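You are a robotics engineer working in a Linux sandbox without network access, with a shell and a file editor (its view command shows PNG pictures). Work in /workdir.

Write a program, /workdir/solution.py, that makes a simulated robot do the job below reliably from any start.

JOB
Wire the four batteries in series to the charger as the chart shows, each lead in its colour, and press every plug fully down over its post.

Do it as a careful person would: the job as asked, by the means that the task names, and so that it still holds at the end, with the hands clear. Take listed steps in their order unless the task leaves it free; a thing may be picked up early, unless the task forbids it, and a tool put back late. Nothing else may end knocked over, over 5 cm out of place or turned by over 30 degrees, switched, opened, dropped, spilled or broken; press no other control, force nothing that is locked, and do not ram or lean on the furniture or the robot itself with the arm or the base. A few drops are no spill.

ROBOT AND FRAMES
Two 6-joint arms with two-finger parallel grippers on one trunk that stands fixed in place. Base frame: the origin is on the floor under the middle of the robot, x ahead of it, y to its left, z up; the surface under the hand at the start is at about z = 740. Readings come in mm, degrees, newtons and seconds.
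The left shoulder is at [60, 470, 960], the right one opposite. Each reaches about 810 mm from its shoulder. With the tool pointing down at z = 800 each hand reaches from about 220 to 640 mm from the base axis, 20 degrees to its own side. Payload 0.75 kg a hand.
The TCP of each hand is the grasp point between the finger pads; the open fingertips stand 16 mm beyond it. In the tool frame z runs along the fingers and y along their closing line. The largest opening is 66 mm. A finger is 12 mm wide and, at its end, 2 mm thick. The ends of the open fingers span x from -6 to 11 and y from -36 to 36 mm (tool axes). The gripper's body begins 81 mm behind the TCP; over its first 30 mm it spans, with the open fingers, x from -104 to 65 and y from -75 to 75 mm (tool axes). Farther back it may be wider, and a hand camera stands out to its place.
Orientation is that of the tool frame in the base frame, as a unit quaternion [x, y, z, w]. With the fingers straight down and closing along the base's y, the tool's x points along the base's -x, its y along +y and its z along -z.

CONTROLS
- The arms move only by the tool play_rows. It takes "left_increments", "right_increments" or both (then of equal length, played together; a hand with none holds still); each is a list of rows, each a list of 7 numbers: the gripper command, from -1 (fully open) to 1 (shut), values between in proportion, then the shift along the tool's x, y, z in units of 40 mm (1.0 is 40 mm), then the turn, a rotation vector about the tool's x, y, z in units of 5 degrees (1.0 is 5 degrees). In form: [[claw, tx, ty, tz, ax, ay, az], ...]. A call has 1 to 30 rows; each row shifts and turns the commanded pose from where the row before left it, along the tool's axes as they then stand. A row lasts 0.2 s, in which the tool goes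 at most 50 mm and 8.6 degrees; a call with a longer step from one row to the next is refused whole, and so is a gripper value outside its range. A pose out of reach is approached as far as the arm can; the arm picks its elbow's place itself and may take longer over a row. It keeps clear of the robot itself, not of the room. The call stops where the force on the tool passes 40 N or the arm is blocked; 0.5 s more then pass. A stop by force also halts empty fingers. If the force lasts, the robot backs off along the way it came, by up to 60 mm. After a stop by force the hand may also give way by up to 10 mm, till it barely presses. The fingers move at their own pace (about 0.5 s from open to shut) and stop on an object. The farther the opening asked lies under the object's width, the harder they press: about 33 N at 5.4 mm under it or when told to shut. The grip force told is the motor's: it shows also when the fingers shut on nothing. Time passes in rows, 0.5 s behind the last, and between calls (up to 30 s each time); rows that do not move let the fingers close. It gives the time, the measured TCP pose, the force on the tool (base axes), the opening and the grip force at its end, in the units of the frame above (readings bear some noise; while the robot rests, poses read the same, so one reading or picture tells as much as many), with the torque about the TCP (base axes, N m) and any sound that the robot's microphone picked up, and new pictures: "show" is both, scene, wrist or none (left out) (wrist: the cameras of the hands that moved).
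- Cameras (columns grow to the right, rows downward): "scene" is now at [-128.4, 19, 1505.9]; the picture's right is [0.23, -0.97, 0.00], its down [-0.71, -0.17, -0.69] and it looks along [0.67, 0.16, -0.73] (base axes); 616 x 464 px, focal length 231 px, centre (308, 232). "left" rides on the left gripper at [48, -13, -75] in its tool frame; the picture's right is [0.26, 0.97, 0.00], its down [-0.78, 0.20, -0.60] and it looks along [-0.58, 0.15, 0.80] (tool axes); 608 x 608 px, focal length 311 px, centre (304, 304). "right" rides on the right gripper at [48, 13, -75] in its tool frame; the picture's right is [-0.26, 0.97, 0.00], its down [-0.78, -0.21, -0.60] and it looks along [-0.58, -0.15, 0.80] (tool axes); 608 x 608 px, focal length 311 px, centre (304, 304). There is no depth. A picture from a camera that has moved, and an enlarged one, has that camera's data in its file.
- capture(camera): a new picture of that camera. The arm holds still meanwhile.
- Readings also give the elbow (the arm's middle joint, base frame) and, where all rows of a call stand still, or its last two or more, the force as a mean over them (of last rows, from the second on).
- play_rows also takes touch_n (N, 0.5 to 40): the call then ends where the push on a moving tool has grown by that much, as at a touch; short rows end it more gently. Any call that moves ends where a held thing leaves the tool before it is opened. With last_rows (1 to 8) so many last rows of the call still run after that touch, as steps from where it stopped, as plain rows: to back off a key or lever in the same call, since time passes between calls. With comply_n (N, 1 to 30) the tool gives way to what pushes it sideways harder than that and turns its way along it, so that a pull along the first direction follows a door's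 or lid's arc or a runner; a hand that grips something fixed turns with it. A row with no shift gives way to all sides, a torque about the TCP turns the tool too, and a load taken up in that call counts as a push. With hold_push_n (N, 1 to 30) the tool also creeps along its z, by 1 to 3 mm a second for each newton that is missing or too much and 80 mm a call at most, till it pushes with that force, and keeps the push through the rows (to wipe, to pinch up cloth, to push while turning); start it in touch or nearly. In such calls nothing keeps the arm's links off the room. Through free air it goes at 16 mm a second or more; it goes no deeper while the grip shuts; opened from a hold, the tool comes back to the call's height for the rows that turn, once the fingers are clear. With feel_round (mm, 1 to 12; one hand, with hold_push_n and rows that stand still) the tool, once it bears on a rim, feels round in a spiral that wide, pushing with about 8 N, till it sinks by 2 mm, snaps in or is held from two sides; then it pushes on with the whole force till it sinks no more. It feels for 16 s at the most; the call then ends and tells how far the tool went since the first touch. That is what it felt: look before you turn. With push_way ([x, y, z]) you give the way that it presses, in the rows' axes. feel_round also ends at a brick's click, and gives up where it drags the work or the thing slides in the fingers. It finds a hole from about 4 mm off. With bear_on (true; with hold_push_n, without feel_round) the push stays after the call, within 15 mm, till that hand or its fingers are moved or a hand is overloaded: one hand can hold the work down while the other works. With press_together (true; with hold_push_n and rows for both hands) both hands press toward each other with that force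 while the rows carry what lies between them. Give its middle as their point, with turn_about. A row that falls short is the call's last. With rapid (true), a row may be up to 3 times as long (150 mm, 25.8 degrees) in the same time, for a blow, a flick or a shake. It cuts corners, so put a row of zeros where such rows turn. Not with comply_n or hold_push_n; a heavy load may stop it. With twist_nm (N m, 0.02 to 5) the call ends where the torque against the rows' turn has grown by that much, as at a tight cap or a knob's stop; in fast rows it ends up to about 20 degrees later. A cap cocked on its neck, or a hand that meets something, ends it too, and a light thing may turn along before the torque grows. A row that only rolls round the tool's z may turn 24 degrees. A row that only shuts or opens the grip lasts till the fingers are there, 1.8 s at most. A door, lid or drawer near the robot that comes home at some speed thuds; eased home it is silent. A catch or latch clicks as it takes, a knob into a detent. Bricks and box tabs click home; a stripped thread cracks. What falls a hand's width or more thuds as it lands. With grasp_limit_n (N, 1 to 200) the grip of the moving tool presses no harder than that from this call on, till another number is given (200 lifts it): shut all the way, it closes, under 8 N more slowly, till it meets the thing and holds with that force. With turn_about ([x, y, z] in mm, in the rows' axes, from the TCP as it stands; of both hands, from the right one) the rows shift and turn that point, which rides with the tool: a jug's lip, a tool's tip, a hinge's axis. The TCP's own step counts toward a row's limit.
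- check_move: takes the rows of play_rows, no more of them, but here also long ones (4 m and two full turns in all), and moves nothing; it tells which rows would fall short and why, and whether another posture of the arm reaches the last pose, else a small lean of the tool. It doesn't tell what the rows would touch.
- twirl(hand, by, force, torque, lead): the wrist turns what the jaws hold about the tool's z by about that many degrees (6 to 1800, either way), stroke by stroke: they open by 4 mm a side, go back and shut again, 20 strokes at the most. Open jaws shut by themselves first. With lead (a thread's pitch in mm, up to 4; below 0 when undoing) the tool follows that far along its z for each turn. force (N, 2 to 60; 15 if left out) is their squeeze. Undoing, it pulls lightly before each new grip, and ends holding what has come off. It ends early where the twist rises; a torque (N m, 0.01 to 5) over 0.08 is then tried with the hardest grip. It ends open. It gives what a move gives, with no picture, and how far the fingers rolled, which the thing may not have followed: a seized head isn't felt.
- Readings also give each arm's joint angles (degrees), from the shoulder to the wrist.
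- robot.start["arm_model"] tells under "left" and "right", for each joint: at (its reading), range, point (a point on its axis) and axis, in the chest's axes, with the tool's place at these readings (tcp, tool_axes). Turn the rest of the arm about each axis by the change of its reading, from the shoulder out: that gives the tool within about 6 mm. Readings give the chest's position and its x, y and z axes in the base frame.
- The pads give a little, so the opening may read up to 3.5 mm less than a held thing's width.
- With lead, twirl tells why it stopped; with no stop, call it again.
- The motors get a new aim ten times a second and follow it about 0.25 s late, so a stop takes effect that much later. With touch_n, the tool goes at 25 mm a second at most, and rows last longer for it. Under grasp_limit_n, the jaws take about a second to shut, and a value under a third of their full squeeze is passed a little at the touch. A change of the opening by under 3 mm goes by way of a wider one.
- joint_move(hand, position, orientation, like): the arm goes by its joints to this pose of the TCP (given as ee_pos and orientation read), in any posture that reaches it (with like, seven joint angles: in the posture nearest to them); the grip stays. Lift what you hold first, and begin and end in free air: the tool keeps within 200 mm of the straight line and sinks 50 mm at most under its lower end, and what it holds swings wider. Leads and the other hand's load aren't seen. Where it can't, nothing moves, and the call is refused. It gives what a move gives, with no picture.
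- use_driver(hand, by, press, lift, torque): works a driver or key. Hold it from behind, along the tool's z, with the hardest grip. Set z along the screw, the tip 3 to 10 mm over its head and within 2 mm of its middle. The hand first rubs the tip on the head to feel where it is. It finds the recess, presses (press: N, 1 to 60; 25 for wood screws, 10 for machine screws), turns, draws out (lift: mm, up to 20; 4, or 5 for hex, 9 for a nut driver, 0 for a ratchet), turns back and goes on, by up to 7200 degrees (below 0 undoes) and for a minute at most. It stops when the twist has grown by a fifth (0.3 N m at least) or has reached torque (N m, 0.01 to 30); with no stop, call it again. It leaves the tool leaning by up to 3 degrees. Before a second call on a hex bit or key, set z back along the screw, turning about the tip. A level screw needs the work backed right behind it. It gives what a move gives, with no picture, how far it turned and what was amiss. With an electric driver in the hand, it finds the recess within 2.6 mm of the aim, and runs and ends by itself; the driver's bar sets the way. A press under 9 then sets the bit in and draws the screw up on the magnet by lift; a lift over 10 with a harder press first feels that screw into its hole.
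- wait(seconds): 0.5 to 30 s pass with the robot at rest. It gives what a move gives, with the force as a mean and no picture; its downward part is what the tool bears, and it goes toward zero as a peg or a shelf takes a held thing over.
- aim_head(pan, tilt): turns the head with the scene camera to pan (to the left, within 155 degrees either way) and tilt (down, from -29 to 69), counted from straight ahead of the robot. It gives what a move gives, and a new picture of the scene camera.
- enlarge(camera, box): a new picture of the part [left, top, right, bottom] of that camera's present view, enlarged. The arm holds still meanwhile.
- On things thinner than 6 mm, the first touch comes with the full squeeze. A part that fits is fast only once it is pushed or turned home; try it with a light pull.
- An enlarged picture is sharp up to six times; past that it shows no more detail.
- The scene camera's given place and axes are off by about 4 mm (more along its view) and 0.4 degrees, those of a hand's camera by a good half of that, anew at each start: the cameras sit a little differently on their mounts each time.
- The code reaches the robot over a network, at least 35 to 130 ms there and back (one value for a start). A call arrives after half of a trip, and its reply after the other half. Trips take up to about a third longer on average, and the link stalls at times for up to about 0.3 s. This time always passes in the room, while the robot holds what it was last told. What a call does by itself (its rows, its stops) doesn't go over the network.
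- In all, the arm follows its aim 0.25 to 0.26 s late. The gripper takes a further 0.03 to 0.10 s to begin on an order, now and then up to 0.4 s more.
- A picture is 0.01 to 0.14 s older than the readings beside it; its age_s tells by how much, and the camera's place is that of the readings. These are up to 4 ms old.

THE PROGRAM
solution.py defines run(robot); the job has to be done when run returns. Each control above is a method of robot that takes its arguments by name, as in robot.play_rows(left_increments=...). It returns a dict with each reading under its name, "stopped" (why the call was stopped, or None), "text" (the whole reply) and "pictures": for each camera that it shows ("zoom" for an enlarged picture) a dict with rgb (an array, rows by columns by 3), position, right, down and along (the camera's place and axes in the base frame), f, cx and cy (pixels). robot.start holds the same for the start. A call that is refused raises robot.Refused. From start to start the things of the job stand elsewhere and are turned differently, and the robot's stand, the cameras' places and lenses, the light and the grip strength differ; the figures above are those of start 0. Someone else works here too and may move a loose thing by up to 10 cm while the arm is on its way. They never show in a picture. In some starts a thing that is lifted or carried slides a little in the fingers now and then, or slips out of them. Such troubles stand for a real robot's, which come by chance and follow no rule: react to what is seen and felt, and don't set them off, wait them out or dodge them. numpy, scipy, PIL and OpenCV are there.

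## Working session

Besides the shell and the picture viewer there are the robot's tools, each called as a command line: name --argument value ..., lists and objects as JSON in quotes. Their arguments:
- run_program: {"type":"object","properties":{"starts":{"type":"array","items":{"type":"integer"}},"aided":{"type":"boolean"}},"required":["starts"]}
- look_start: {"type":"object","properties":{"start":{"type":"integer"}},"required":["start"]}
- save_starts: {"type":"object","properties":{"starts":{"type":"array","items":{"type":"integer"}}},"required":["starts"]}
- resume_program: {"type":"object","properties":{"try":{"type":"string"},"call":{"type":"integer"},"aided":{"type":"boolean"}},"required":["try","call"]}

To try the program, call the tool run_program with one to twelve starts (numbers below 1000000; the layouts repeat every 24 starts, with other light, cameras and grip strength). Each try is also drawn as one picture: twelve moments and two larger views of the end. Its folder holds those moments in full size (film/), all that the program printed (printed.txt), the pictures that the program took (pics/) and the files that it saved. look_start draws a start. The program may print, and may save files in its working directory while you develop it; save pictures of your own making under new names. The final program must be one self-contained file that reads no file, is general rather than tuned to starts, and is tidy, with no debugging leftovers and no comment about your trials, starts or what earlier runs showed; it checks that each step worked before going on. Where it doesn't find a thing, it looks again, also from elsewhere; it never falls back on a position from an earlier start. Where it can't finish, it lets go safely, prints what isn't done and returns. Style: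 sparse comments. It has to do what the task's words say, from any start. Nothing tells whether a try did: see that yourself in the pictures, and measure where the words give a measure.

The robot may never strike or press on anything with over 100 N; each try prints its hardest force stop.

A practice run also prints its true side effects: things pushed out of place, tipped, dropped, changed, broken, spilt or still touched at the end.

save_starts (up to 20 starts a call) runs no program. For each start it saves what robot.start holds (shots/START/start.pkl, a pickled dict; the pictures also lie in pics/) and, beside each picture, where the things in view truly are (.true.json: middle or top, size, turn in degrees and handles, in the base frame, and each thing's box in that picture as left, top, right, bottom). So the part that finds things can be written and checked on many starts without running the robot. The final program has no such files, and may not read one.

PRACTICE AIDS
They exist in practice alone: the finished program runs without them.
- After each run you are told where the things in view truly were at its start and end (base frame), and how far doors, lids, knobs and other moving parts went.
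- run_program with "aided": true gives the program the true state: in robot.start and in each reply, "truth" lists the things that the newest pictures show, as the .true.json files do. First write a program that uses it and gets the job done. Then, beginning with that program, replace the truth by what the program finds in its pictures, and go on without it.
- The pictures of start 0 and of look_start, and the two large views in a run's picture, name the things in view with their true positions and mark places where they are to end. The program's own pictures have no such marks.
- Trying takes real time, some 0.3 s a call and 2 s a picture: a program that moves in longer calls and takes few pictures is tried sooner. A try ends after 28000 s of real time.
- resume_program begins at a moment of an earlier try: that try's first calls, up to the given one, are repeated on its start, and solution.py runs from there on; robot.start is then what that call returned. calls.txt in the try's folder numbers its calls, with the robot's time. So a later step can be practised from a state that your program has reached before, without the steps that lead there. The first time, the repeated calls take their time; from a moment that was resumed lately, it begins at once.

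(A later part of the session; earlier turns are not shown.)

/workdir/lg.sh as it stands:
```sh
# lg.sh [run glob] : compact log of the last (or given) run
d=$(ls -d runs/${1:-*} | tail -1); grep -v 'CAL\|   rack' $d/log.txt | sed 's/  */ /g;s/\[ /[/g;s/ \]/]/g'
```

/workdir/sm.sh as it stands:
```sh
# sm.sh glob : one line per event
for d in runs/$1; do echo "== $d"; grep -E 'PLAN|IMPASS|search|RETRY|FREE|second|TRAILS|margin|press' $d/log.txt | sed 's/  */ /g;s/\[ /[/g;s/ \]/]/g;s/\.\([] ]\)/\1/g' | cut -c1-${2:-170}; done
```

```bash
cd /workdir && ls runs | tail -8; ls runs/036_start89 | head -50; sh lg.sh '036_start89' | cut -c1-220 | tail -120
```

```text
033_start52
034_start53
035_start62
035_start65
036_start56
036_start58
036_start86
036_start89
calls.txt
ck_0006_plan.pkl
ck_0015_mount.pkl
ck_0035_step.pkl
ck_0040_plan.pkl
ck_0050_step.pkl
ck_0053_plan.pkl
ck_0060_mount.pkl
ck_0078_step.pkl
ck_0082_plan.pkl
ck_0090_mount.pkl
ck_0114_step.pkl
ck_0118_plan.pkl
ck_0125_mount.pkl
ck_0147_step.pkl
ck_0152_plan.pkl
ck_0160_mount.pkl
ck_0165_step.pkl
ck_0168_plan.pkl
ck_0176_mount.pkl
ck_0197_step.pkl
ck_0201_plan.pkl
ck_0209_mount.pkl
ck_0235_step.pkl
ck_0239_plan.pkl
ck_0248_mount.pkl
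ck_0270_step.pkl
ck_0274_plan.pkl
ck_0282_mount.pkl
ck_0304_step.pkl
ck_0308_plan.pkl
ck_0308_step.pkl
ck_0311_plan.pkl
ck_0311_step.pkl
ck_0314_plan.pkl
ck_0314_step.pkl
ck_0317_plan.pkl
ck_0317_step.pkl
ck_0320_plan.pkl
ck_0320_step.pkl
ck_0323_plan.pkl
ck_0323_step.pkl
film
film.png
log.txt
pics
printed.txt
solution.py
 252 held [2.9 0. 9.2] [-25.3 0.1 -51.4] 51/69
 252 foot [-1. -0.4 30.8] lean [-3.1 0.4] F [0.2 0.5 -4.7]
 253 held [3.3 -0.1 8.6] [-25.3 -0.3 -51.4] 56/72
 253 foot [-0.6 -0.2 23.6] lean [0.1 -0.] F [-6.1 6.6 -0.1]
 254 held [3.1 -0.1 8.8] [-26.9 -0.2 -50.6] 53/68
 254 foot [-0.1 -0.3 18.4] lean [1.9 0.1] F [1.5 -1.7 2.6]
 255 held [2.9 -0. 8.7] [-28.7 0.5 -49.6] 54/67
 255 foot [-0.9 -0.1 7.1] lean [2.3 0.6] F [3. -2.9 5.9]
 256 sink 2 [-0.7 -0.3 5.] [-0.2 -0.7 10.]
 257 sink 4 [-1. -0.3 3.3] [0.6 -1.7 9.8]
 258 sink 6 [-0.7 -0.2 0.4] [-8.9 7.6 10.2]
 262 posted 1 - [-0.6 -0.1 -0.1] lean [-0.4 -0.5] 86/99 core 1.00
 265 sink 5 [0.2 -0.2 0.2] [2.7 -3.8 13.6]
 266 sink 12 [-0.6 0.1 0.] [-5.8 4.7 16.9]
 267 sink 20 [-0.5 0.1 -0.2] [1.1 -1.9 29.2]
 268 press [-0.4 0.3 0.1] F [-0.3 -0.5 29.6]
 274 proud 4 - -0.9 [-0.3 -0.1 -0.6] [22. 39.] core 0.97
 274 proud charger - -1.2 [-0.5 0.1 -0.8] [18.2 34.] core 0.99
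 274 proud 3 - -0.9 [-0.4 0.1 -0.5] [29.4 41.] core 1.00
 274 proud 4 + -1.6 [-0.9 0.1 -0.8] [23.4 38.] core 1.00
 274 proud 2 - -0.9 [-0.2 -0. -0.7] [32.5 34.] core 1.00
 274 proud 3 + -0.9 [-0.4 0.1 -0.5] [21.9 37.] core 1.00
 274 proud 1 - -1.0 [-0.3 -0. -0.7] [30.9 33.] core 1.00
 274 survey r[415 91]0.74/90~0.1 r[403 -10]0.74/90~0.1 y[386 50]0.57/90~1.0
 274 FREE 1 - D 152 az -147 p[386. 50.2 751.] tilt 90 boot 72/58 top rel -51 share 0.57 link 0.98
 274 route room 51 n 34
 274 PLAN left yellow p[386. 50.2 751.] tilt 90 boot 72/58 -> 2 + boot -170 cost 4.2 grip az 150 tilt 50 [-63. 51. 93. 84. 24. 60.]
 276 inspect 0.69 p[382.1 45.6 748.4] tilt 90 boot 67/63 off [-3.9 -4.5 -2.7]
 276 route room 50 n 35
 277 near 28 65/85 p[386. 50.2 751.] tilt 89 boot 66/58 miss [12.8 4.9 -27.3]
 278 near 0 89/110 p[386. 50.2 751.] tilt 91 boot 68/58 miss [0.7 -1.6 0.4]
 279 width 20.8
 280 held [3.5 -0.1 10.8] [-47.6 -0.6 -31.9] 46/71
 282 held [3.6 -0.3 10.4] [-47.4 -1.6 -32.2] 52/72
 282 foot [-5.5 -5.8 63.6] lean [-0.5 -0.9] F [-7.6 9.4 1.5]
 283 held [3.6 -0.3 10.2] [-47.1 -1.8 -32.6] 48/72
 283 foot [0.3 -0.1 30.5] lean [-0.3 -0.1] F [1.1 -1.5 2.9]
 284 held [3.7 -0.3 10.5] [-47.9 -1.9 -31.4] 46/72
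 284 foot [-0.5 3.6 21.2] lean [1.7 -1.] F [-6. 7.1 3.2]
 285 held [3.8 -0.4 10.2] [-47.6 -2. -31.8] 47/71
 285 foot [-0. -0.8 16.9] lean [-0.5 0.] F [1.2 -1. 1.9]
 286 held [3.6 -0.3 10.2] [-47. -1.7 -32.7] 48/71
 286 foot [-0.4 -0.5 11.7] lean [-1.2 0.5] F [-6.4 5.5 7.8]
 287 held [3.4 -0.1 10.5] [-48.2 -1.7 -30.9] 48/68
 287 foot [-1.9 1.8 20.7] lean [2.8 -1.4] F [0.7 0.3 -6.1]
 288 held [3.4 -0.1 10.5] [-48.4 -1.5 -30.6] 47/68
 288 foot [0.5 0.9 22.1] lean [0.5 0.1] F [9.7 -10.5 -5.8]
 289 held [3.5 -0.2 10.3] [-48.3 -2.1 -30.8] 48/68
 289 foot [-1. 1.6 15.7] lean [-0. -0.4] F [-0.4 0. 2.2]
 290 held [3.5 -0.1 10.3] [-48.3 -1.3 -30.8] 48/72
 290 foot [-0.3 -0.2 11.1] lean [-0.1 0.9] F [-9. 9.6 6.6]
 291 sink 2 [-0.2 -0.3 6.2] [-9.5 9.8 5.6]
 292 sink 4 [0. -0.4 3.5] [-3.3 1.9 10.9]
 293 sink 6 [-0.2 -0.3 -0.6] [0.5 -0.9 11.]
 296 TRAILS [-3.1 2.1 -12.6] [7.2 -7.3 -6.]
 297 posted 2 + [0.7 -0.2 -1.] lean [-1.5 0.2] 72/100 core 1.00
 299 sink 5 [-1.1 -2.1 0.1] [-1.5 1.7 10.6]
 300 sink 12 [-1.3 -1.5 -0.1] [5. -5.7 16.]
 301 sink 20 [-1.9 -1.6 -0.6] [0.1 0.2 26.8]
 302 press [-1.9 -1.1 0.1] F [0.1 0.2 26.4]
 308 proud 4 - -0.9 [-0.4 -0.1 -0.5] [22. 39.] core 0.97
 308 proud charger - -1.2 [-0.5 0.1 -0.8] [18.2 34.] core 0.99
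 308 proud 3 - -0.9 [-0.4 0.1 -0.6] [29.9 41.] core 1.00
 308 proud 4 + -1.5 [-0.9 0.1 -0.8] [23.2 38.] core 1.00
 308 proud 2 - -0.8 [-0.3 0. -0.6] [29.5 34.] core 1.00
 308 proud 3 + -0.9 [-0.4 0.1 -0.5] [21.8 37.] core 1.00
 308 proud 1 - -1.0 [-0.3 -0. -0.7] [30.7 33.] core 1.00
 308 proud 2 + -1.0 [-0.7 0. -0.4] [23.8 32.] core 1.00
 308 survey r[455 6]0.76/90~1.0 r[451 125]0.73/90~1.0
 308 RETRY no way to take a red lead
 311 proud 4 - -0.9 [-0.5 -0.1 -0.5] [22.1 39.] core 0.97
 311 proud charger - -1.2 [-0.5 0.1 -0.8] [18.2 34.] core 0.99
 311 proud 3 - -0.9 [-0.4 0.1 -0.6] [29.5 41.] core 1.00
 311 proud 4 + -1.5 [-0.9 0.1 -0.8] [23.2 38.] core 1.00
 311 proud 2 - -0.8 [-0.3 0. -0.5] [29.6 34.] core 1.00
 311 proud 3 + -0.9 [-0.4 0.1 -0.5] [21.8 37.] core 1.00
 311 proud 1 - -1.0 [-0.3 -0. -0.7] [30.8 33.] core 1.00
 311 proud 2 + -1.0 [-0.7 0. -0.4] [23.7 32.] core 1.00
 311 survey r[455 6]0.76/90~1.0 r[451 125]0.74/90~1.0
 311 RETRY no way to take a red lead
 314 proud 4 - -0.9 [-0.3 -0.1 -0.6] [22.4 39.] core 0.97
 314 proud charger - -1.2 [-0.5 0.1 -0.8] [18.3 34.] core 0.99
 314 proud 3 - -0.9 [-0.4 0.1 -0.6] [29.5 41.] core 1.00
 314 proud 4 + -1.6 [-0.9 0.1 -0.8] [23.1 38.] core 1.00
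 314 proud 2 - -0.8 [-0.3 0. -0.5] [30. 34.] core 1.00
 314 proud 3 + -0.9 [-0.4 0.1 -0.5] [21.8 37.] core 1.00
 314 proud 1 - -1.0 [-0.3 -0. -0.7] [30.8 33.] core 1.00
 314 proud 2 + -1.0 [-0.7 0. -0.4] [23.8 32.] core 1.00
 314 survey r[455 6]0.76/90~1.0 r[451 125]0.73/90~1.0
 314 RETRY no way to take a red lead
 317 proud 4 - -0.8 [-0.3 -0.1 -0.6] [21.9 39.] core 0.97
 317 proud charger - -1.2 [-0.5 0.1 -0.8] [18.3 34.] core 0.99
 317 proud 3 - -0.9 [-0.4 0.1 -0.6] [29.4 41.] core 1.00
 317 proud 4 + -1.5 [-0.9 0.1 -0.8] [23.2 38.] core 1.00
 317 proud 2 - -0.8 [-0.3 0. -0.5] [30.1 34.] core 1.00
 317 proud 3 + -0.9 [-0.4 0.1 -0.6] [21.8 37.] core 1.00
 317 proud 1 - -1.0 [-0.3 -0. -0.7] [30.8 33.] core 1.00
 317 proud 2 + -1.0 [-0.7 0. -0.4] [23.7 32.] core 1.00
 317 survey r[455 6]0.76/90~0.9 r[451 125]0.73/90~0.9
 317 RETRY no way to take a red lead
 320 proud 4 - -0.8 [-0.3 -0.1 -0.6] [22.1 39.] core 0.97
 320 proud charger - -1.2 [-0.5 0.1 -0.8] [18.3 34.] core 0.99
 320 proud 3 - -0.9 [-0.4 0.1 -0.6] [29.4 41.] core 1.00
 320 proud 4 + -1.6 [-0.9 0.1 -0.8] [23.3 38.] core 1.00
 320 proud 2 - -0.8 [-0.3 0. -0.5] [29.6 34.] core 1.00
 320 proud 3 + -0.9 [-0.4 0.1 -0.6] [21.8 37.] core 1.00
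 320 proud 1 - -1.0 [-0.3 -0. -0.7] [30.8 33.] core 1.00
 320 proud 2 + -1.0 [-0.7 0. -0.4] [23.7 32.] core 1.00
 320 survey r[455 6]0.76/90~1.0 r[451 125]0.73/90~1.0
 320 RETRY no way to take a red lead
 323 proud 4 - -0.8 [-0.3 -0.1 -0.6] [22. 39.] core 0.97
 323 proud charger - -1.2 [-0.5 0.1 -0.8] [18.3 34.] core 0.99
 323 proud 3 - -0.9 [-0.4 0.1 -0.6] [29.4 41.] core 1.00
 323 proud 4 + -1.6 [-0.9 0.2 -0.8] [23.3 38.] core 1.00
 323 proud 2 - -0.8 [-0.3 0. -0.5] [30.2 34.] core 1.00
 323 proud 3 + -0.9 [-0.4 0.1 -0.6] [21.7 37.] core 1.00
 323 proud 1 - -1.0 [-0.3 -0. -0.7] [30.8 33.] core 1.00
 323 proud 2 + -1.0 [-0.7 0. -0.4] [23.7 32.] core 1.00
 323 survey r[455 6]0.76/90~1.0 r[451 125]0.73/90~1.0
 323 RETRY no way to take a red lead
```

```bash
cd /workdir && cat lib2.py sv.py t28.py t22.py ed.py mont.py
```

```text
import glob,sys,os
os.chdir('/workdir')
exec(''.join(open(f).read() for f in 'vis.py dev.py model.py see.py kin.py arm.py plan.py job.py'.split()))
from mont import mont
def ck(pat): return restore(sorted(glob.glob('runs/'+pat))[-1],None)
def crop(view,T,size=220,R=38):
    x,y=view.project(T[:3,3]); r=R*view.scale(T[:3,3]); k=size/(2*r)
    M=np.array([[k,0,size/2-k*x],[0,k,size/2-k*y]])
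    im=cv2.warpAffine(np.clip(view.rgb[:,:,::-1]**0.75*175,0,255).astype(np.uint8),M,(size,size),flags=cv2.INTER_CUBIC)
    f=lambda P:(view.project(apply(T,P))@M[:,:2].T+M[:,2]).astype(np.int32)
    cv2.polylines(im,[f(lathe([(11,15)]))],True,(255,0,0),1)
    cv2.polylines(im,[f(lathe([(11,-15)]))],True,(0,160,0),1)
    cv2.polylines(im,[f([[11,0,-3],[21,0,-3]])],False,(255,0,255),2)
    return im
# sv.py run [indices]: montage of the survey pictures
import sys,glob,cv2,numpy as np
from mont import mont
d=sorted(glob.glob('runs/'+sys.argv[1]+'*'))[-1]
z=sorted(glob.glob(d+'/pics/*_zoom.png'))
ims=[np.hstack([cv2.imread(f) for f in z[i:i+3]]) for i in range(0,len(z)-2,3)]
calls=[l.split()[0] for l in open(d+'/log.txt') if ' survey' in l] if glob.glob(d+'/log.txt') else range(len(ims))
idx=[int(x) for x in sys.argv[2].split(',')] if len(sys.argv)>2 else range(len(ims))
w=ims[0].shape[1]
print(len(ims),ims[0].shape,list(enumerate(calls)))
cols=int(sys.argv[3]) if len(sys.argv)>3 else 2
mont([ims[i][:,int(w*.2):int(w*.8)] for i in idx],cols,'viz/a.png',1500/cols/(w*.6),['%d:%s'%(i,calls[i]) for i in idx])
# re-run the survey + choose on saved pictures of a run, in order
exec(open('lib2.py').read())
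prev=None
for pat in sys.argv[1:]:
    job=ck(pat)[0]
    for p in job.plugs: p.__dict__.setdefault('link',0); p.lead=None
    job.planner.tables={}
    t=time.time(); p=job.choose()
    print(pat,'%.0fs'%(time.time()-t),p.arm.side,p.plug.colour,p.plug.at.round(),p.plug.post,'->',p.post or p.goal[:3,3].round(),'boot %.0f'%yaw(p.goal),'' if p.landing is None else 'lay %.0f'%heading(p.landing-p.goal[:3,3]),'cost %.1f'%p.cost, 'az %.0f tilt %.0f' % (heading(-p.grip[:3, 0]), np.degrees(np.arcsin(-p.grip[2, 0]))))
# dry run: t22.py layouts [seed] ; draws viz/dry_<layout>.png
exec(open('lib2.py').read())
import json
rng=np.random.default_rng(int(sys.argv[2]) if len(sys.argv)>2 else 1)
def draw(job,P,text):
    im=np.full((260,520,3),235,np.uint8); f=lambda p:(int(260-p[1]*0.48),int(260-(p[0]-230)*0.48))
    for b in BLOCKS[:5]: cv2.fillConvexPoly(im,cv2.convexHull(np.array([f(q) for q in apply(job.rack,box(*b))])),(150,200,150))
    cv2.line(im,f((EDGE,500)),f((EDGE,-500)),(0,0,0))
    for p in P:
        c={'red':(0,0,220),'yellow':(0,180,220),'black':(0,0,0)}[p.colour]
        cv2.circle(im,f(p.at),6,c,-1 if p.pose[2,2]>.5 else 2); cv2.line(im,f(p.at),f(p.at+p.pose[:3,2]*30),(255,0,0),1)
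        if p.mate: cv2.line(im,f(p.at),f(p.mate.at),c,2)
    cv2.putText(im,text,(4,16),0,0.5,(255,0,255),1); return im
def crosses(a,b):
    o=lambda p,q,r:np.sign((q-p)[0]*(r-p)[1]-(q-p)[1]*(r-p)[0])
    return o(a.at,a.mate.at,b.at)!=o(a.at,a.mate.at,b.mate.at) and o(b.at,b.mate.at,a.at)!=o(b.at,b.mate.at,a.mate.at)
for s in [int(x) for x in sys.argv[1].split(',')]:
    t0=time.time()
    job=ck('035_start62/ck_0006_plan*')[0]; job.above=lambda p:[]
    th=json.load(open(f'shots/{s}/pics/000_scene.true.json'))['things']
    P=[Plug(t['name'].split()[0],turned(t['yaw'],np.array(t['centre'])-4.5*toward(t['yaw'])+[job.rack[0,3]-551,0,0])) for t in th if 'plug' in t['name']]
    for a in P:
        a.mate=min((b for b in P if b is not a and b.colour==a.colour),key=lambda b:norm(b.at-apply(a.pose,(220,0,0))),default=None)
        if a.mate: a.cable=np.linspace(a.at,a.mate.at,30)
    out=[]; ims=[]
    for k in range(18):
        job.plugs=P; job.planner.plugs=[]; job.planner.update(list(P))
        if k==0: job.planner.tables={}
        if not job.next_link(): break
        try: p=job.choose()
        except Retry as e: out.append(str(e)); break
        imp=sum(b.max() for b in job.planner.blame.values())
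        out.append('%s%s %.0f%s'%(p.arm.side[0],(p.post or ('ASIDE' if p.landing is not None else 'STAND')).replace('charger','C').replace(' ',''),p.cost,'!' if imp else ''))
        A=p.plug
        if A.post: out[-1]+='RELAY'; del job.home[A.post]; A.post=None
        ims.append(draw(job,P,'%d next %s %s'%(s,out[-1],A.at[:2].round())))
        A.pose=p.goal.copy() if p.post else turned(yaw(p.goal),(*p.goal[:2,3],755))
        if p.post: A.post=p.post; A.firm=True; job.home[p.post]=A; job.planner.forgive()
        else: job.planner.stood+=1
        if p.landing is not None and A.mate:
            a=heading(p.landing-A.at)
            if p.post:
                job.planner.laid[p.post].append(a)
                keep=LYING; LYING=[(rng.choice([20,25,30,35,52,55,70,78])+rng.uniform(-3,3),rng.choice([-8,0,10,15,20,40,60,68]))]
                A.mate.pose=shifted(landings(A.pose,wrap(yaw(p.goal)-a))[0],toward(a)*rng.uniform(-9,9)); LYING=keep
            else: A.mate.pose=turned(a+180,A.at+220*toward(a))
        if A.mate: A.cable=A.mate.cable=np.linspace(A.at,A.mate.at,30)
    mont(ims,3,'viz/dry_%d.png'%s,1)
    print(s,'%.0fs'%(time.time()-t0),' | '.join(out),flush=True)
def sub(f, a, b, n=1):
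    s = open(f).read()
    assert s.count(a) >= 1, (f, a)
    assert n != 1 or s.count(a) == 1, (f, a, s.count(a))
    open(f, 'w').write(s.replace(a, b))
def cut(f, a, b, new):
    s = open(f).read()
    i = s.index(a); j = s.index(b, i) if b else len(s)
    open(f, 'w').write(s[:i] + new + s[j:])
import sys,cv2,numpy as np
def mont(files,cols,out,scale=1.0,labels=None):
    ims=[cv2.imread(f) if isinstance(f,str) else f for f in files]
    ims=[cv2.resize(i,None,fx=scale,fy=scale,interpolation=cv2.INTER_AREA if scale<1 else cv2.INTER_CUBIC) for i in ims]
    h=max(i.shape[0] for i in ims);w=max(i.shape[1] for i in ims)
    rows=(len(ims)+cols-1)//cols
    M=np.zeros((rows*h,cols*w,3),np.uint8)
    for k,i in enumerate(ims):
        i=i.copy()
        if labels: cv2.putText(i,str(labels[k]),(4,16),0,0.55,(255,0,255),2)
        M[k//cols*h:k//cols*h+i.shape[0],k%cols*w:k%cols*w+i.shape[1]]=i
    cv2.imwrite(out,M)
if __name__=='__main__':
    import os
    mont(sys.argv[4:],int(sys.argv[2]),sys.argv[1],float(sys.argv[3]),[os.path.basename(f)[:-4] for f in sys.argv[4:]])
```

```bash
cd /workdir && sh sm.sh '036_*' 200; python3 sv.py 036_start89 0,1,2,3,4,5,6,7,8,9,10,11 3; cat runs/036_start89/printed.txt
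```

```text
== runs/036_start56
 6 PLAN right yellow p[446.3 -113.2 755.6] tilt 3 boot -99/1 -> [445 -250 756] boot -70 lay -70 cost 2.6 grip az 160 tilt 20 [41 49 85 10 25 -31]
 21 PLAN right black p[394.6 -213.9 755.5] tilt 3 boot -83/1 -> charger - boot 160 lay -155 cost 8.4 grip az -30 tilt 15 [42 50 82 -9 61 159]
 48 press [-0.4 -0.8 0.1] F [4 1.1 17]
 55 FREE charger - D 160 az -161 p[411.5 -294 751] tilt 90 boot 68/12 top rel -40 share 0.73 link 0.80
 55 PLAN right black p[411.5 -294 751] tilt 90 boot 68/12 -> 4 - boot -110 cost 3.8 grip az 100 tilt 50 [48 40 120 -87 36 -31]
 80 press [-2.1 0.4 0.3] F [-6.2 -7.4 28.3]
 86 PLAN right yellow p[390.8 -163.9 755.5] tilt 3 boot 81/-0 -> 3 - boot -100 lay -145 cost 5.9 grip az 180 tilt 30 [51 63 60 -16 83 154]
 113 press [0 -2 -0.4] F [-7.5 -6.7 29.8]
 119 FREE 3 - D 158 az -135 p[409.1 -166.9 751] tilt 90 boot 3/-13 top rel 48 share 0.62 link 0.98
 119 PLAN right yellow p[409.1 -166.9 751] tilt 90 boot 3/-13 -> 4 + boot 170 cost 4.8 grip az -80 tilt 50 [23 48 99 67 43 53]
 167 press [1.3 -3.3 0.7] F [3 0.1 32.2]
 174 PLAN left yellow p[377.1 302.5 755.4] tilt 2 boot -96/-0 -> 2 - boot -100 lay -145 cost 9.8 grip az 10 tilt 30 [-12 35 119 -72 30 134]
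 197 press [-0.7 0.8 -1.1] F [6.2 -7.8 20.4]
 203 FREE 2 - D 175 az -136 p[394.4 -81.2 751] tilt 90 boot -12/22 top rel 34 share 0.65 link 0.96
 203 PLAN right yellow p[394.4 -81.2 751] tilt 90 boot -12/22 -> 3 + boot 130 cost 5.9 grip az -110 tilt 50 [40 47 102 100 23 45]
 226 press [0.1 -0.9 0.2] F [-1 -1.1 26.4]
 232 PLAN right yellow p[433.7 -252.2 751] tilt 90 boot -98/8 -> 1 - boot 160 lay -155 cost 16.9 grip az -100 tilt 55 [44 40 115 -90 26 -45]
 245 margin -1.2465019686299275 [52 70 39 31 10 -35] 2/3
 246 margin -1.3104976473428913 [52 70 39 31 10 -36] 2/3
 247 margin -1.5642560191846802 [52 70 40 28 9 -33] 0/3
 248 margin -1.5027293745653303 [52 70 39 30 9 -34] 0/3
 249 margin -1.4139030686726706 [52 70 39 31 10 -35] 0/2
 251 margin -1.272220899827121 [52 70 39 30 10 -35] 0/4
 252 TRAILS [0.7 -2.3 -14.3] [5.6 6.4 -6.8]
 253 margin -1.2620224590399225 [52 68 41 30 10 -34] 1/2
 254 margin -1.323184122218617 [52 68 41 31 10 -35] 1/2
 255 margin -1.3231841222186802 [52 68 41 31 10 -35] 1/2
 256 margin -1.3231841222187057 [52 68 41 31 10 -35] 1/2
 258 press [-0.8 -1.4 -1.8] F [7.3 6.9 17.3]
 258 margin -1.1434919181735672 [52 68 41 28 11 -33] 0/2
 259 margin -1.5107975032396965 [52 62 48 31 9 -35] 2/3
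 260 RETRY the right arm stopped: stopped in row 3 (right hand): the held thing left the tool; the commanded pose is now the measured one
 261 margin -1.4420055486347152 [51 63 47 28 10 -33] 0/6
 267 FREE 1 - D 113 az -172 p[409.2 119.7 751] tilt 90 boot 90/20 top rel -8 share 0.68 link 0.96
 267 PLAN left yellow p[409.2 119.7 751] tilt 90 boot 90/20 -> 2 + boot -170 cost 3.8 grip az 110 tilt 50 [-61 49 98 71 34 53]
 291 press [-1.1 2.1 0.1] F [-3.7 1.8 27.5]
 297 PLAN left red p[404.2 361.6 755.7] tilt 4 boot -75/-1 -> charger + boot -180 lay -135 cost 6.7 grip az 160 tilt 20 [-28 38 107 27 43 -140]
 325 press [-1.7 1.2 -0.6] F [-11.3 5.5 24.7]
 331 FREE charger + D 157 az -146 p[432.4 140 751] tilt 90 boot 98/-2 top rel -26 share 0.73 link 0.94
 331 PLAN left red p[432.4 140 751] tilt 90 boot 98/-2 -> 1 + boot -180 cost 3.9 grip az 90 tilt 50 [-58 49 96 67 36 51]
 356 press [-0.1 0.7 0.5] F [-3.4 0.4 28.3]
== runs/036_start58
 6 PLAN right black p[373.4 -419.7 755.4] tilt 2 boot 74/-1 -> 4 - boot -90 lay -135 cost 4.3 grip az 180 tilt 30 [25 41 106 -31 58 154]
 32 press [-1.9 -0 -1.7] F [-10.1 -5.1 27.7]
 38 FREE 4 - D 158 az -125 p[427.3 -284.4 751] tilt 90 boot 5/-5 top rel 39 share 0.68 link 0.93
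 38 PLAN right black p[427.3 -284.4 751] tilt 90 boot 5/-5 -> charger - boot 140 cost 4.1 grip az -90 tilt 50 [6 49 98 52 53 53]
 62 press [-0.5 1.1 0.4] F [-0.7 -0.1 26.8]
 68 PLAN right yellow p[444.7 65.6 755.4] tilt 2 boot -104/-0 -> 3 - boot -90 lay -135 cost 8.1 grip az 160 tilt 30 [55 69 47 -3 34 1]
 73 TRAILS [-2.1 -2.8 -14.5] [1.6 1.2 -5.7]
 92 press [-1.1 -0.1 -0.2] F [-7.9 -5.1 25.6]
 98 FREE 3 - D 157 az -129 p[419.5 -182.4 751] tilt 90 boot -17/47 top rel 22 share 0.67 link 0.97
 98 PLAN right yellow p[419.5 -182.4 751] tilt 90 boot -17/47 -> 4 + boot -130 cost 7.4 grip az -140 tilt 50 [24 45 108 86 32 54]
 124 press [-1.4 1.6 -0] F [-9 -7.6 26.4]
 130 PLAN left yellow p[408 -27.3 755.2] tilt 1 boot -105/-0 -> 2 - boot -100 lay -145 cost 7.2 grip az 10 tilt 30 [-50 63 60 -29 39 70]
 159 press [-1.5 -0.3 0.5] F [9.2 -6.8 18.2]
 165 FREE 2 - D 160 az -138 p[398.3 -70.5 751] tilt 90 boot -12/-9 top rel 37 share 0.62 link 0.96
 165 PLAN right yellow p[398.3 -70.5 751] tilt 90 boot -12/-9 -> 3 + boot 150 cost 6.4 grip az -80 tilt 50 [41 49 98 89 23 59]
 192 press [-2.4 1.6 0.6] F [-1.3 -1.2 29.9]
 198 PLAN left yellow p[368.4 307.9 755.2] tilt 1 boot -85/0 -> 1 - boot -170 lay -125 cost 6.5 grip az 160 tilt 35 [-48 45 100 40 59 -147]
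 225 press [-1.6 -1 0] F [-1.9 2 29]
 231 FREE 1 - D 158 az -141 p[396.9 30 751] tilt 90 boot 86/26 top rel -44 share 0.73 link 0.94
 231 PLAN left yellow p[396.9 30 751] tilt 90 boot 86/26 -> 2 + boot -180 cost 4.2 grip az 120 tilt 50 [-68 56 81 68 36 65]
 249 TRAILS [-1.4 0.1 -16.3] [2 -2.1 -5.8]
 255 press [-1.2 0.8 0.2] F [-6 2.9 21.7]
 261 PLAN left red p[461.2 384.3 755.5] tilt 3 boot -105/-2 -> charger + boot -180 lay -135 cost 6.1 grip az 160 tilt 25 [-27 41 104 51 37 -120]
 286 press [-1.6 0.8 0.5] F [-9.1 4.3 30.1]
 292 FREE charger + D 157 az -148 p[428.1 140.2 751] tilt 90 boot 100/0 top rel -22 share 0.76 link 0.95
 292 PLAN left red p[428.1 140.2 751] tilt 90 boot 100/0 -> 1 + boot -180 cost 3.9 grip az 90 tilt 50 [-60 51 92 69 40 58]
 316 press [-0.1 0.4 0.4] F [-2.9 2.2 32.8]
== runs/036_start86
 6 PLAN right black p[476.2 -381.3 755.5] tilt 3 boot 96/-2 -> 4 - boot -70 lay -115 cost 5.2 grip az 180 tilt 30 [24 51 85 -35 59 133]
 34 press [-1.3 1.5 -0.6] F [-8.9 -3.7 22.8]
 41 FREE 4 - D 160 az -106 p[458.9 -303.3 751] tilt 90 boot 39/1 top rel 55 share 0.70 link 0.94
 41 PLAN right black p[458.9 -303.3 751] tilt 90 boot 39/1 -> charger - boot 140 cost 4.0 grip az -90 tilt 50 [5 61 69 35 76 40]
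 70 press [-1.4 0.6 0.3] F [-2.8 -0.8 26.1]
 76 PLAN right yellow p[402.6 43.1 755.2] tilt 1 boot -93/-0 -> 3 - boot -100 lay -145 cost 9.5 grip az 170 tilt 30 [51 62 60 24 31 -42]
 84 RETRY the right arm stopped: stopped in row 7 (right hand): the held thing left the tool; the commanded pose is now the measured one
 91 PLAN left yellow p[398.4 43 755.2] tilt 1 boot -92/-0 -> 3 - boot -100 lay -145 cost 10.9 grip az 20 tilt 45 [-41 51 93 -110 22 125]
 119 press [-1.5 1 -0] F [-1.2 -0.5 21.1]
 125 FREE 3 - D 166 az -131 p[394.8 -179.3 751] tilt 90 boot -13/43 top rel 28 share 0.67 link 0.97
 125 PLAN right yellow p[394.8 -179.3 751] tilt 90 boot -13/43 -> 4 + boot -140 cost 5.8 grip az -130 tilt 50 [25 43 112 100 29 36]
 149 press [-1.2 0.2 -0.1] F [-6 -5.6 26.9]
 155 PLAN right yellow p[315.2 -43.6 755.1] tilt 1 boot -72/0 -> 2 - boot -100 lay -145 cost 7.3 grip az 170 tilt 40 [46 48 96 77 31 -117]
 179 press [-1 -1.2 -0.3] F [-12.4 -12.1 25.4]
 185 FREE 2 - D 163 az -134 p[391 -76.9 751] tilt 90 boot -12/12 top rel 32 share 0.61 link 0.97
 185 PLAN right yellow p[391 -76.9 751] tilt 90 boot -12/12 -> 3 + boot -180 cost 6.1 grip az -100 tilt 50 [39 48 99 94 23 54]
 209 press [-0.7 -1.5 0.3] F [-12.1 -5.8 26]
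 215 PLAN left yellow p[315.8 42.5 755] tilt 0 boot 71/0 -> 1 - boot -180 lay -135 cost 5.5 grip az 180 tilt 30 [-45 51 84 -51 42 94]
 242 press [-0.9 -0.3 -0.2] F [-7.6 5.6 20.6]
 248 FREE 1 - D 160 az -144 p[373.5 42.2 751] tilt 90 boot 86/-6 top rel -40 share 0.72 link 0.97
 248 PLAN left yellow p[373.5 42.2 751] tilt 90 boot 86/-6 -> 2 + boot -150 cost 4.4 grip az 80 tilt 50 [-65 57 80 53 47 73]
 273 press [-0.1 0.4 0] F [-10.1 4.1 28.2]
 279 PLAN left red p[345.4 351 755.2] tilt 1 boot -65/0 -> charger + boot -180 lay -135 cost 5.5 grip az 160 tilt 25 [-31 40 106 20 56 -149]
 305 press [-1.9 1.4 -0.1] F [1.5 0.1 27.7]
 311 FREE charger + D 157 az -147 p[413.3 143.4 751] tilt 90 boot 100/0 top rel -23 share 0.74 link 0.96
 311 PLAN left red p[413.3 143.4 751] tilt 90 boot 100/0 -> 1 + boot -170 cost 4.0 grip az 90 tilt 50 [-55 51 92 60 44 58]
 340 press [0.3 0.7 0.2] F [-0.9 -0.3 30.6]
== runs/036_start89
 6 PLAN right black p[456 -453.4 755.6] tilt 3 boot 88/-2 -> 4 - boot -70 lay -115 cost 5.2 grip az 180 tilt 30 [20 47 95 -43 55 140]
 33 press [-2.1 -0.8 -0.6] F [-0.6 -1.2 29.4]
 40 FREE 4 - D 168 az -107 p[465.8 -313.7 751] tilt 90 boot 20/-0 top rel 37 share 0.66 link 0.93
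 40 PLAN right black p[465.8 -313.7 751] tilt 90 boot 20/-0 -> charger - boot 140 cost 4.1 grip az -90 tilt 50 [4 56 82 39 64 47]
 46 RETRY the right arm stopped: stopped in row 8 (right hand): the held thing left the tool; the commanded pose is now the measured one
 53 FREE 4 - D 183 az -98 p[488.6 -333.7 751] tilt 90 boot 66/16 top rel 74 share 0.70 link 0.94
 53 PLAN right black p[488.6 -333.7 751] tilt 90 boot 66/16 -> charger - boot 150 cost 7.2 grip az -100 tilt 55 [9 69 51 18 89 25]
 76 press [-1.8 2.1 0.1] F [-3.9 -1.4 26]
 82 PLAN right yellow p[334.1 -48.4 755.1] tilt 1 boot -72/-0 -> 3 - boot -100 lay -145 cost 6.4 grip az 180 tilt 30 [49 51 85 42 38 -95]
 112 press [-1.1 -2.4 -0.6] F [-0.5 -1.3 31]
 118 FREE 3 - D 163 az -134 p[401.2 -175.3 751] tilt 90 boot -23/13 top rel 21 share 0.70 link 0.98
 118 PLAN right yellow p[401.2 -175.3 751] tilt 90 boot -23/13 -> 4 + boot -160 cost 6.3 grip az -110 tilt 50 [29 44 112 96 30 51]
 133 margin -0.9394442549611085 [17 79 16 48 86 -92] 2/3
 134 margin -0.9960259111016967 [17 79 15 48 87 -91] 0/3
 135 margin -1.1107075219730178 [17 79 15 48 87 -92] 0/3
 136 margin -0.6103384267631554 [17 79 17 48 86 -92] 0/2
 138 margin -1.4835534945506879 [17 78 14 48 88 -90] 3/4
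 140 margin -1.143887542868697 [17 77 15 48 88 -90] 0/4
 141 margin -0.45363391122605207 [17 77 17 48 86 -92] 1/2
 142 margin -0.45363391122605207 [17 77 17 48 86 -92] 1/2
 143 margin -0.6032681912562566 [17 78 17 48 86 -92] 0/2
 145 press [2.1 -3.7 -0.1] F [7.1 1.8 22.6]
 145 margin -0.7708054320497922 [17 77 16 46 86 -92] 0/2
 146 margin -1.3754736042230888 [16 76 14 47 89 -90] 2/3
 147 margin -1.2358788329261188 [16 76 14 47 89 -90] 0/33
 152 PLAN right yellow p[425.5 -127 755.3] tilt 1 boot 84/-0 -> 2 - boot -180 lay -135 cost 9.3 grip az -150 tilt 35 [57 69 48 -35 84 133]
 160 margin -33.29425769440454 [49 78 -0 -3 96 6] 5/6
 160 RETRY the right arm cannot go that way
 162 TRAILS [2.3 0.9 13] [-12.2 -12.8 19.1]
 168 PLAN right yellow p[431.1 -138.2 755.4] tilt 2 boot 48/2 -> 2 - boot -180 lay -135 cost 10.9 grip az -110 tilt 40 [57 67 52 -39 82 132]
 195 press [0.3 -1.3 -0.1] F [14.7 14 19.8]
 201 FREE 2 - D 147 az -146 p[393.1 -46.1 751] tilt 90 boot 75/5 top rel -50 share 0.70 link 0.96
 201 PLAN left yellow p[393.1 -46.1 751] tilt 90 boot 75/5 -> 3 + boot -160 cost 6.5 grip az 100 tilt 60 [-65 62 62 37 36 103]
 209 margin -0.7649411058577572 [-43 67 40 -36 12 39] 6/7
 210 margin -0.8701531266071362 [-43 68 40 -44 11 48] 1/2
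 211 margin -2.2129909648585753 [-45 68 41 -13 7 14] 1/6
 218 TRAILS [-0.8 -0.3 -14.6] [10.6 -14.9 -7.7]
 227 TRAILS [-0.2 -2.6 -13.4] [11.6 -14.1 -7.3]
 233 press [-1.9 -0.4 0.2] F [-3.4 3.6 26.5]
 239 PLAN left yellow p[325.8 39.2 755.1] tilt 0 boot 80/-0 -> 1 - boot -170 lay -125 cost 6.3 grip az 160 tilt 35 [-46 53 82 -48 45 108]
 268 press [-0.4 0.3 0.1] F [-0.3 -0.5 29.6]
 274 FREE 1 - D 152 az -147 p[386 50.2 751] tilt 90 boot 72/58 top rel -51 share 0.57 link 0.98
 274 PLAN left yellow p[386 50.2 751] tilt 90 boot 72/58 -> 2 + boot -170 cost 4.2 grip az 150 tilt 50 [-63 51 93 84 24 60]
 296 TRAILS [-3.1 2.1 -12.6] [7.2 -7.3 -6]
 302 press [-1.9 -1.1 0.1] F [0.1 0.2 26.4]
 308 RETRY no way to take a red lead
 311 RETRY no way to take a red lead
 314 RETRY no way to take a red lead
 317 RETRY no way to take a red lead
 320 RETRY no way to take a red lead
 323 RETRY no way to take a red lead
16 (464, 1848, 3) [(0, '6'), (1, '40'), (2, '53'), (3, '82'), (4, '118'), (5, '152'), (6, '168'), (7, '201'), (8, '239'), (9, '274'), (10, '308'), (11, '311'), (12, '314'), (13, '317'), (14, '320'), (15, '323')]
Starting the step anew: the right arm stopped: stopped in row 8 (right hand): the held thing left the tool; the commanded pose is now the measured one
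Starting the step anew: the right arm cannot go that way
Starting the step anew: no way to take a red lead
Starting the step anew: no way to take a red lead
Starting the step anew: no way to take a red lead
Starting the step anew: no way to take a red lead
Starting the step anew: no way to take a red lead
Starting the step anew: no way to take a red lead
Not done: no plug is known to be fully down on charger +, 1 +
```

View /workdir/viz/a.png

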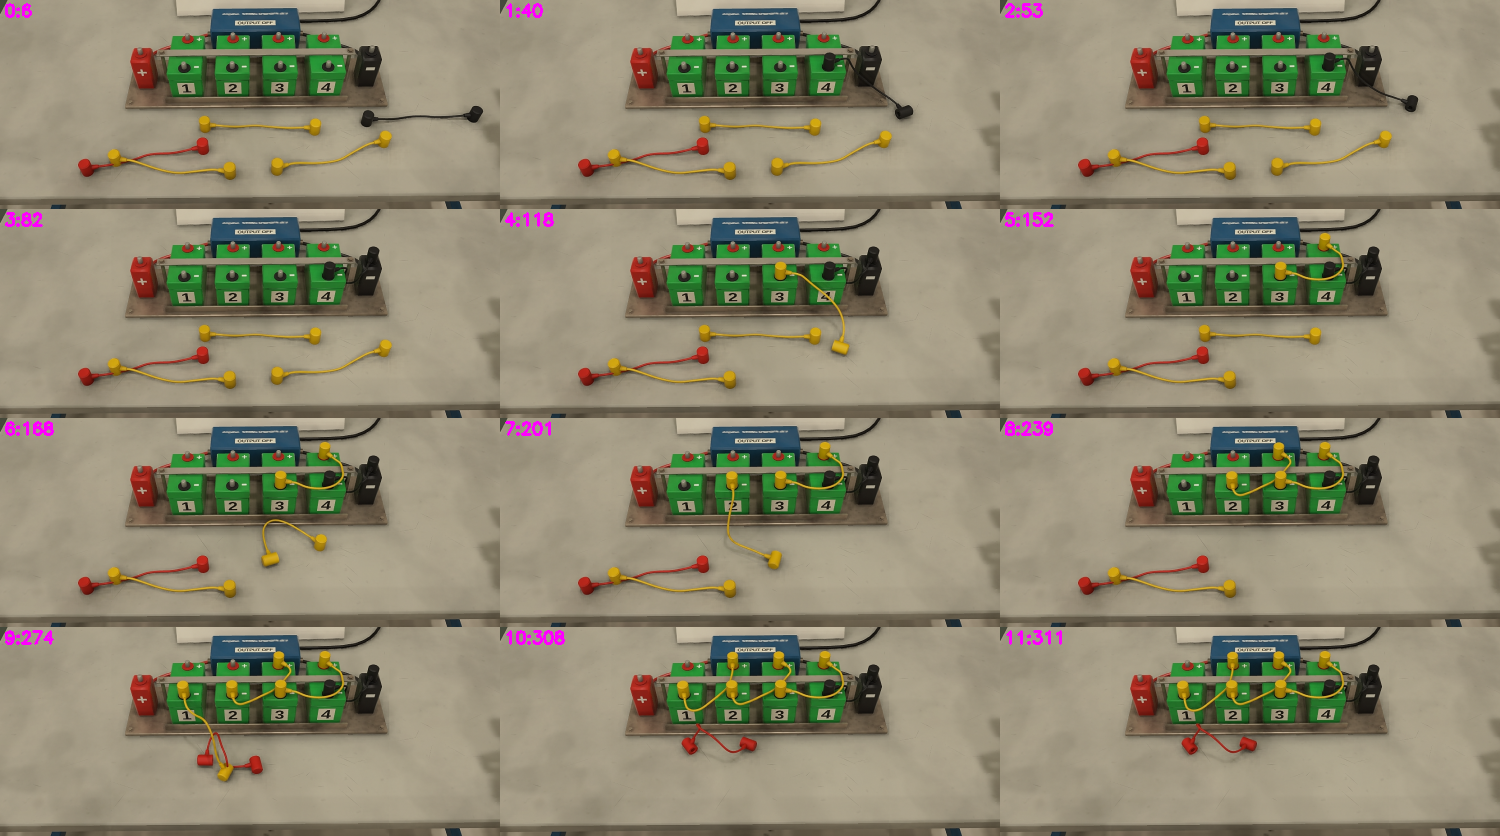

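```bash
cd /workdir && ls runs/036_start89/film; ls runs/036_start89/pics/*.png | awk -F/ '{print $NF}' | tr '\n' ' ' | cut -c1-200; echo; sed -n 236,252p runs/036_start89/calls.txt | cut -c1-200; sh lg.sh 036_start89 | awk '$1>=152 && $1<=168' | cut -c1-200;  sh lg.sh 036_start89 | awk '$1>=239 && $1<=251' | grep -v proud| cut -c1-200
```

```text
00_0s.png
01_39s.png
02_67s.png
03_93s.png
04_131s.png
05_166s.png
06_220s.png
07_275s.png
08_355s.png
09_456s.png
10_564s.png
11_687s.png
000_left.png 000_right.png 000_scene.png 004_scene.png 005_zoom.png 006_zoom.png 007_zoom.png 010_right.png 011_right.png 012_right.png 015_right.png 020_right.png 021_right.png 023_right.png 024_righ

236 519.6 s play_rows
237 519.8 s enlarge
238 519.9 s enlarge
239 520.0 s enlarge
240 535.2 s play_rows
241 537.4 s play_rows
242 539.7 s play_rows
243 541.1 s play_rows
244 542.8 s play_rows
245 544.6 s play_rows
246 551.8 s play_rows
247 558.4 s play_rows
248 559.4 s play_rows
249 561.4 s play_rows
250 562.9 s play_rows
251 564.5 s play_rows
252 566.3 s play_rows
 152 proud 4 - -0.8 [-0.3 -0.1 -0.6] [21.7 39.] core 0.97
 152 proud charger - -1.2 [-0.5 0.1 -0.8] [18.3 34.] core 0.99
 152 proud 3 - -0.9 [-0.3 0. -0.7] [34. 41.] core 1.00
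 152 proud 4 + -1.5 [-0.9 0.1 -0.8] [23.1 38.] core 1.00
 152 survey r[333 308]0.80/1~0.8 r[381 93]0.79/0~0.8 y[425 -127]0.80/1~1.0 y[433 92]0.79/1~1.0 y[326 39]0.79/0~1.0 y[354 257]0.73/3~1.0
 152 route room 28 n 48
 152 PLAN right yellow p[425.5 -127. 755.3] tilt 1 boot 84/-0 -> 2 - boot -180 lay -135 cost 9.3 grip az -150 tilt 35 [57. 69. 48. -35. 84. 133.]
 154 inspect 0.80 p[427.2 -128.8 752.7] tilt 0 boot 86/0 off [1.8 -1.8 -2.6]
 155 near 28 79/95 p[425.5 -127. 755.] tilt 0 boot 86/-0 miss [-8.1 2.4 -28.2]
 156 near 0 81/111 p[425.5 -127. 755.] tilt 2 boot 85/-2 miss [0.9 -1.5 0.2]
 157 width 21.1
 158 held [0.9 0.1 10.3] [-30.4 -0.9 -48.5] 55/72
 160 held [3.8 -0.2 21.7] [-6. 1.5 -57.] 59/79
 160 foot [-9.5 0.6 24.7] lean [-21.8 -11.3] F [-11.2 -15.5 -0.7]
 160 margin -33.29425769440454 [49. 78. -0. -3. 96. 6.] 5/6
 160 RETRY the right arm cannot go that way
 162 TRAILS [2.3 0.9 13.] [-12.2 -12.8 19.1]
 168 proud 4 - -0.9 [-0.4 -0.1 -0.6] [21.8 39.] core 0.97
 168 proud charger - -1.2 [-0.5 0.1 -0.8] [18.3 34.] core 0.99
 168 proud 3 - -0.9 [-0.3 0. -0.6] [33.9 41.] core 1.00
 168 proud 4 + -1.5 [-0.9 0.2 -0.8] [23. 38.] core 1.00
 168 survey r[381 93]0.79/0~0.8 r[333 308]0.78/1~0.8 y[326 39]0.79/0~1.0 y[431 -138]0.78/2~1.0 y[395 -37]0.72/90~1.0 y[355 257]0.72/1~1.0
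 168 route room 34 n 60
 168 PLAN right yellow p[431.1 -138.2 755.4] tilt 2 boot 48/2 -> 2 - boot -180 lay -135 cost 10.9 grip az -110 tilt 40 [57. 67. 52. -39. 82. 132.]
 239 survey r[333 308]0.79/1~0.8 r[381 93]0.79/0~0.8 y[326 39]0.79/0~1.0 y[355 257]0.72/1~1.0
 239 route room 64 n 58
 239 PLAN left yellow p[325.8 39.2 755.1] tilt 0 boot 80/-0 -> 1 - boot -170 lay -125 cost 6.3 grip az 160 tilt 35 [-46. 53. 82. -48. 45. 108.]
 241 inspect 0.80 p[325.8 33.9 753.1] tilt 0 boot 81/-0 off [0.1 -5.3 -2.]
 242 near 28 77/94 p[325.8 39.2 755.] tilt 0 boot 83/-0 miss [-5.9 -2.4 -24.8]
 243 near 0 92/108 p[325.8 39.2 755.] tilt 1 boot 85/-1 miss [-0.5 -0. 1.5]
 244 width 20.6
 245 held [2.2 0.2 9.5] [-29.1 0.1 -49.4] 55/66
 248 held [2.6 0.2 9.2] [-28.9 0.9 -49.5] 51/70
 248 foot [-20.5 -2.9 36.9] lean [-0. 0.4] F [8.2 -8.7 -2.7]
 249 held [2.7 0.1 9.1] [-28.7 0.7 -49.6] 53/70
 249 foot [-4.1 1.5 26.2] lean [0.2 -0.3] F [-7.6 8.2 -0.7]
 250 held [2.7 0.1 9.2] [-28.4 0.2 -49.8] 50/70
 250 foot [1.1 -0.5 25.2] lean [-0.3 0.1] F [-7.8 6.9 0.7]
 251 held [2.8 0.1 9.1] [-28.3 0.2 -49.8] 53/70
 251 foot [-2.4 1.7 15.5] lean [0.5 -0.1] F [1.1 -0.8 3.5]
```

```bash
cd /workdir && ls runs/036_start89/pics/*.png | awk -F/ '{print $NF}' | awk -F_ '$1>=238 && $1<=284' | tr '\n' ' '; python3 mont.py viz/a.png 3 0.8 runs/036_start89/pics/242_left.png runs/036_start89/pics/246_left.png runs/036_start89/pics/249_left.png runs/036_start89/film/10_564s.png runs/036_start89/pics/277_left.png runs/036_start89/pics/281_left.png
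```

```text
238_left.png 239_left.png 240_left.png 242_left.png 244_left.png 245_left.png 246_left.png 248_left.png 249_left.png 250_left.png 251_left.png 252_left.png 253_left.png 254_left.png 255_left.png 256_left.png 257_left.png 264_left.png 270_left.png 274_zoom.png 275_zoom.png 276_zoom.png 279_left.png 280_left.png 281_left.png 283_left.png [ WARN:0@0.091] global loadsave.cpp:275 findDecoder imread_('runs/036_start89/pics/277_left.png'): can't open/read file: check file path/integrity
Traceback (most recent call last):
  File "/workdir/mont.py", line 15, in <module>
    mont(sys.argv[4:],int(sys.argv[2]),sys.argv[1],float(sys.argv[3]),[os.path.basename(f)[:-4] for f in sys.argv[4:]])
    ~~~~^^^^^^^^^^^^^^^^^^^^^^^^^^^^^^^^^^^^^^^^^^^^^^^^^^^^^^^^^^^^^^^^^^^^^^^^^^^^^^^^^^^^^^^^^^^^^^^^^^^^^^^^^^^^^^^
  File "/workdir/mont.py", line 4, in mont
    ims=[cv2.resize(i,None,fx=scale,fy=scale,interpolation=cv2.INTER_AREA if scale<1 else cv2.INTER_CUBIC) for i in ims]
         ~~~~~~~~~~^^^^^^^^^^^^^^^^^^^^^^^^^^^^^^^^^^^^^^^^^^^^^^^^^^^^^^^^^^^^^^^^^^^^^^^^^^^^^^^^^^^^^^^
cv2.error: OpenCV(4.12.0) /io/opencv/modules/imgproc/src/resize.cpp:4208: error: (-215:Assertion failed) !ssize.empty() in function 'resize'
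```

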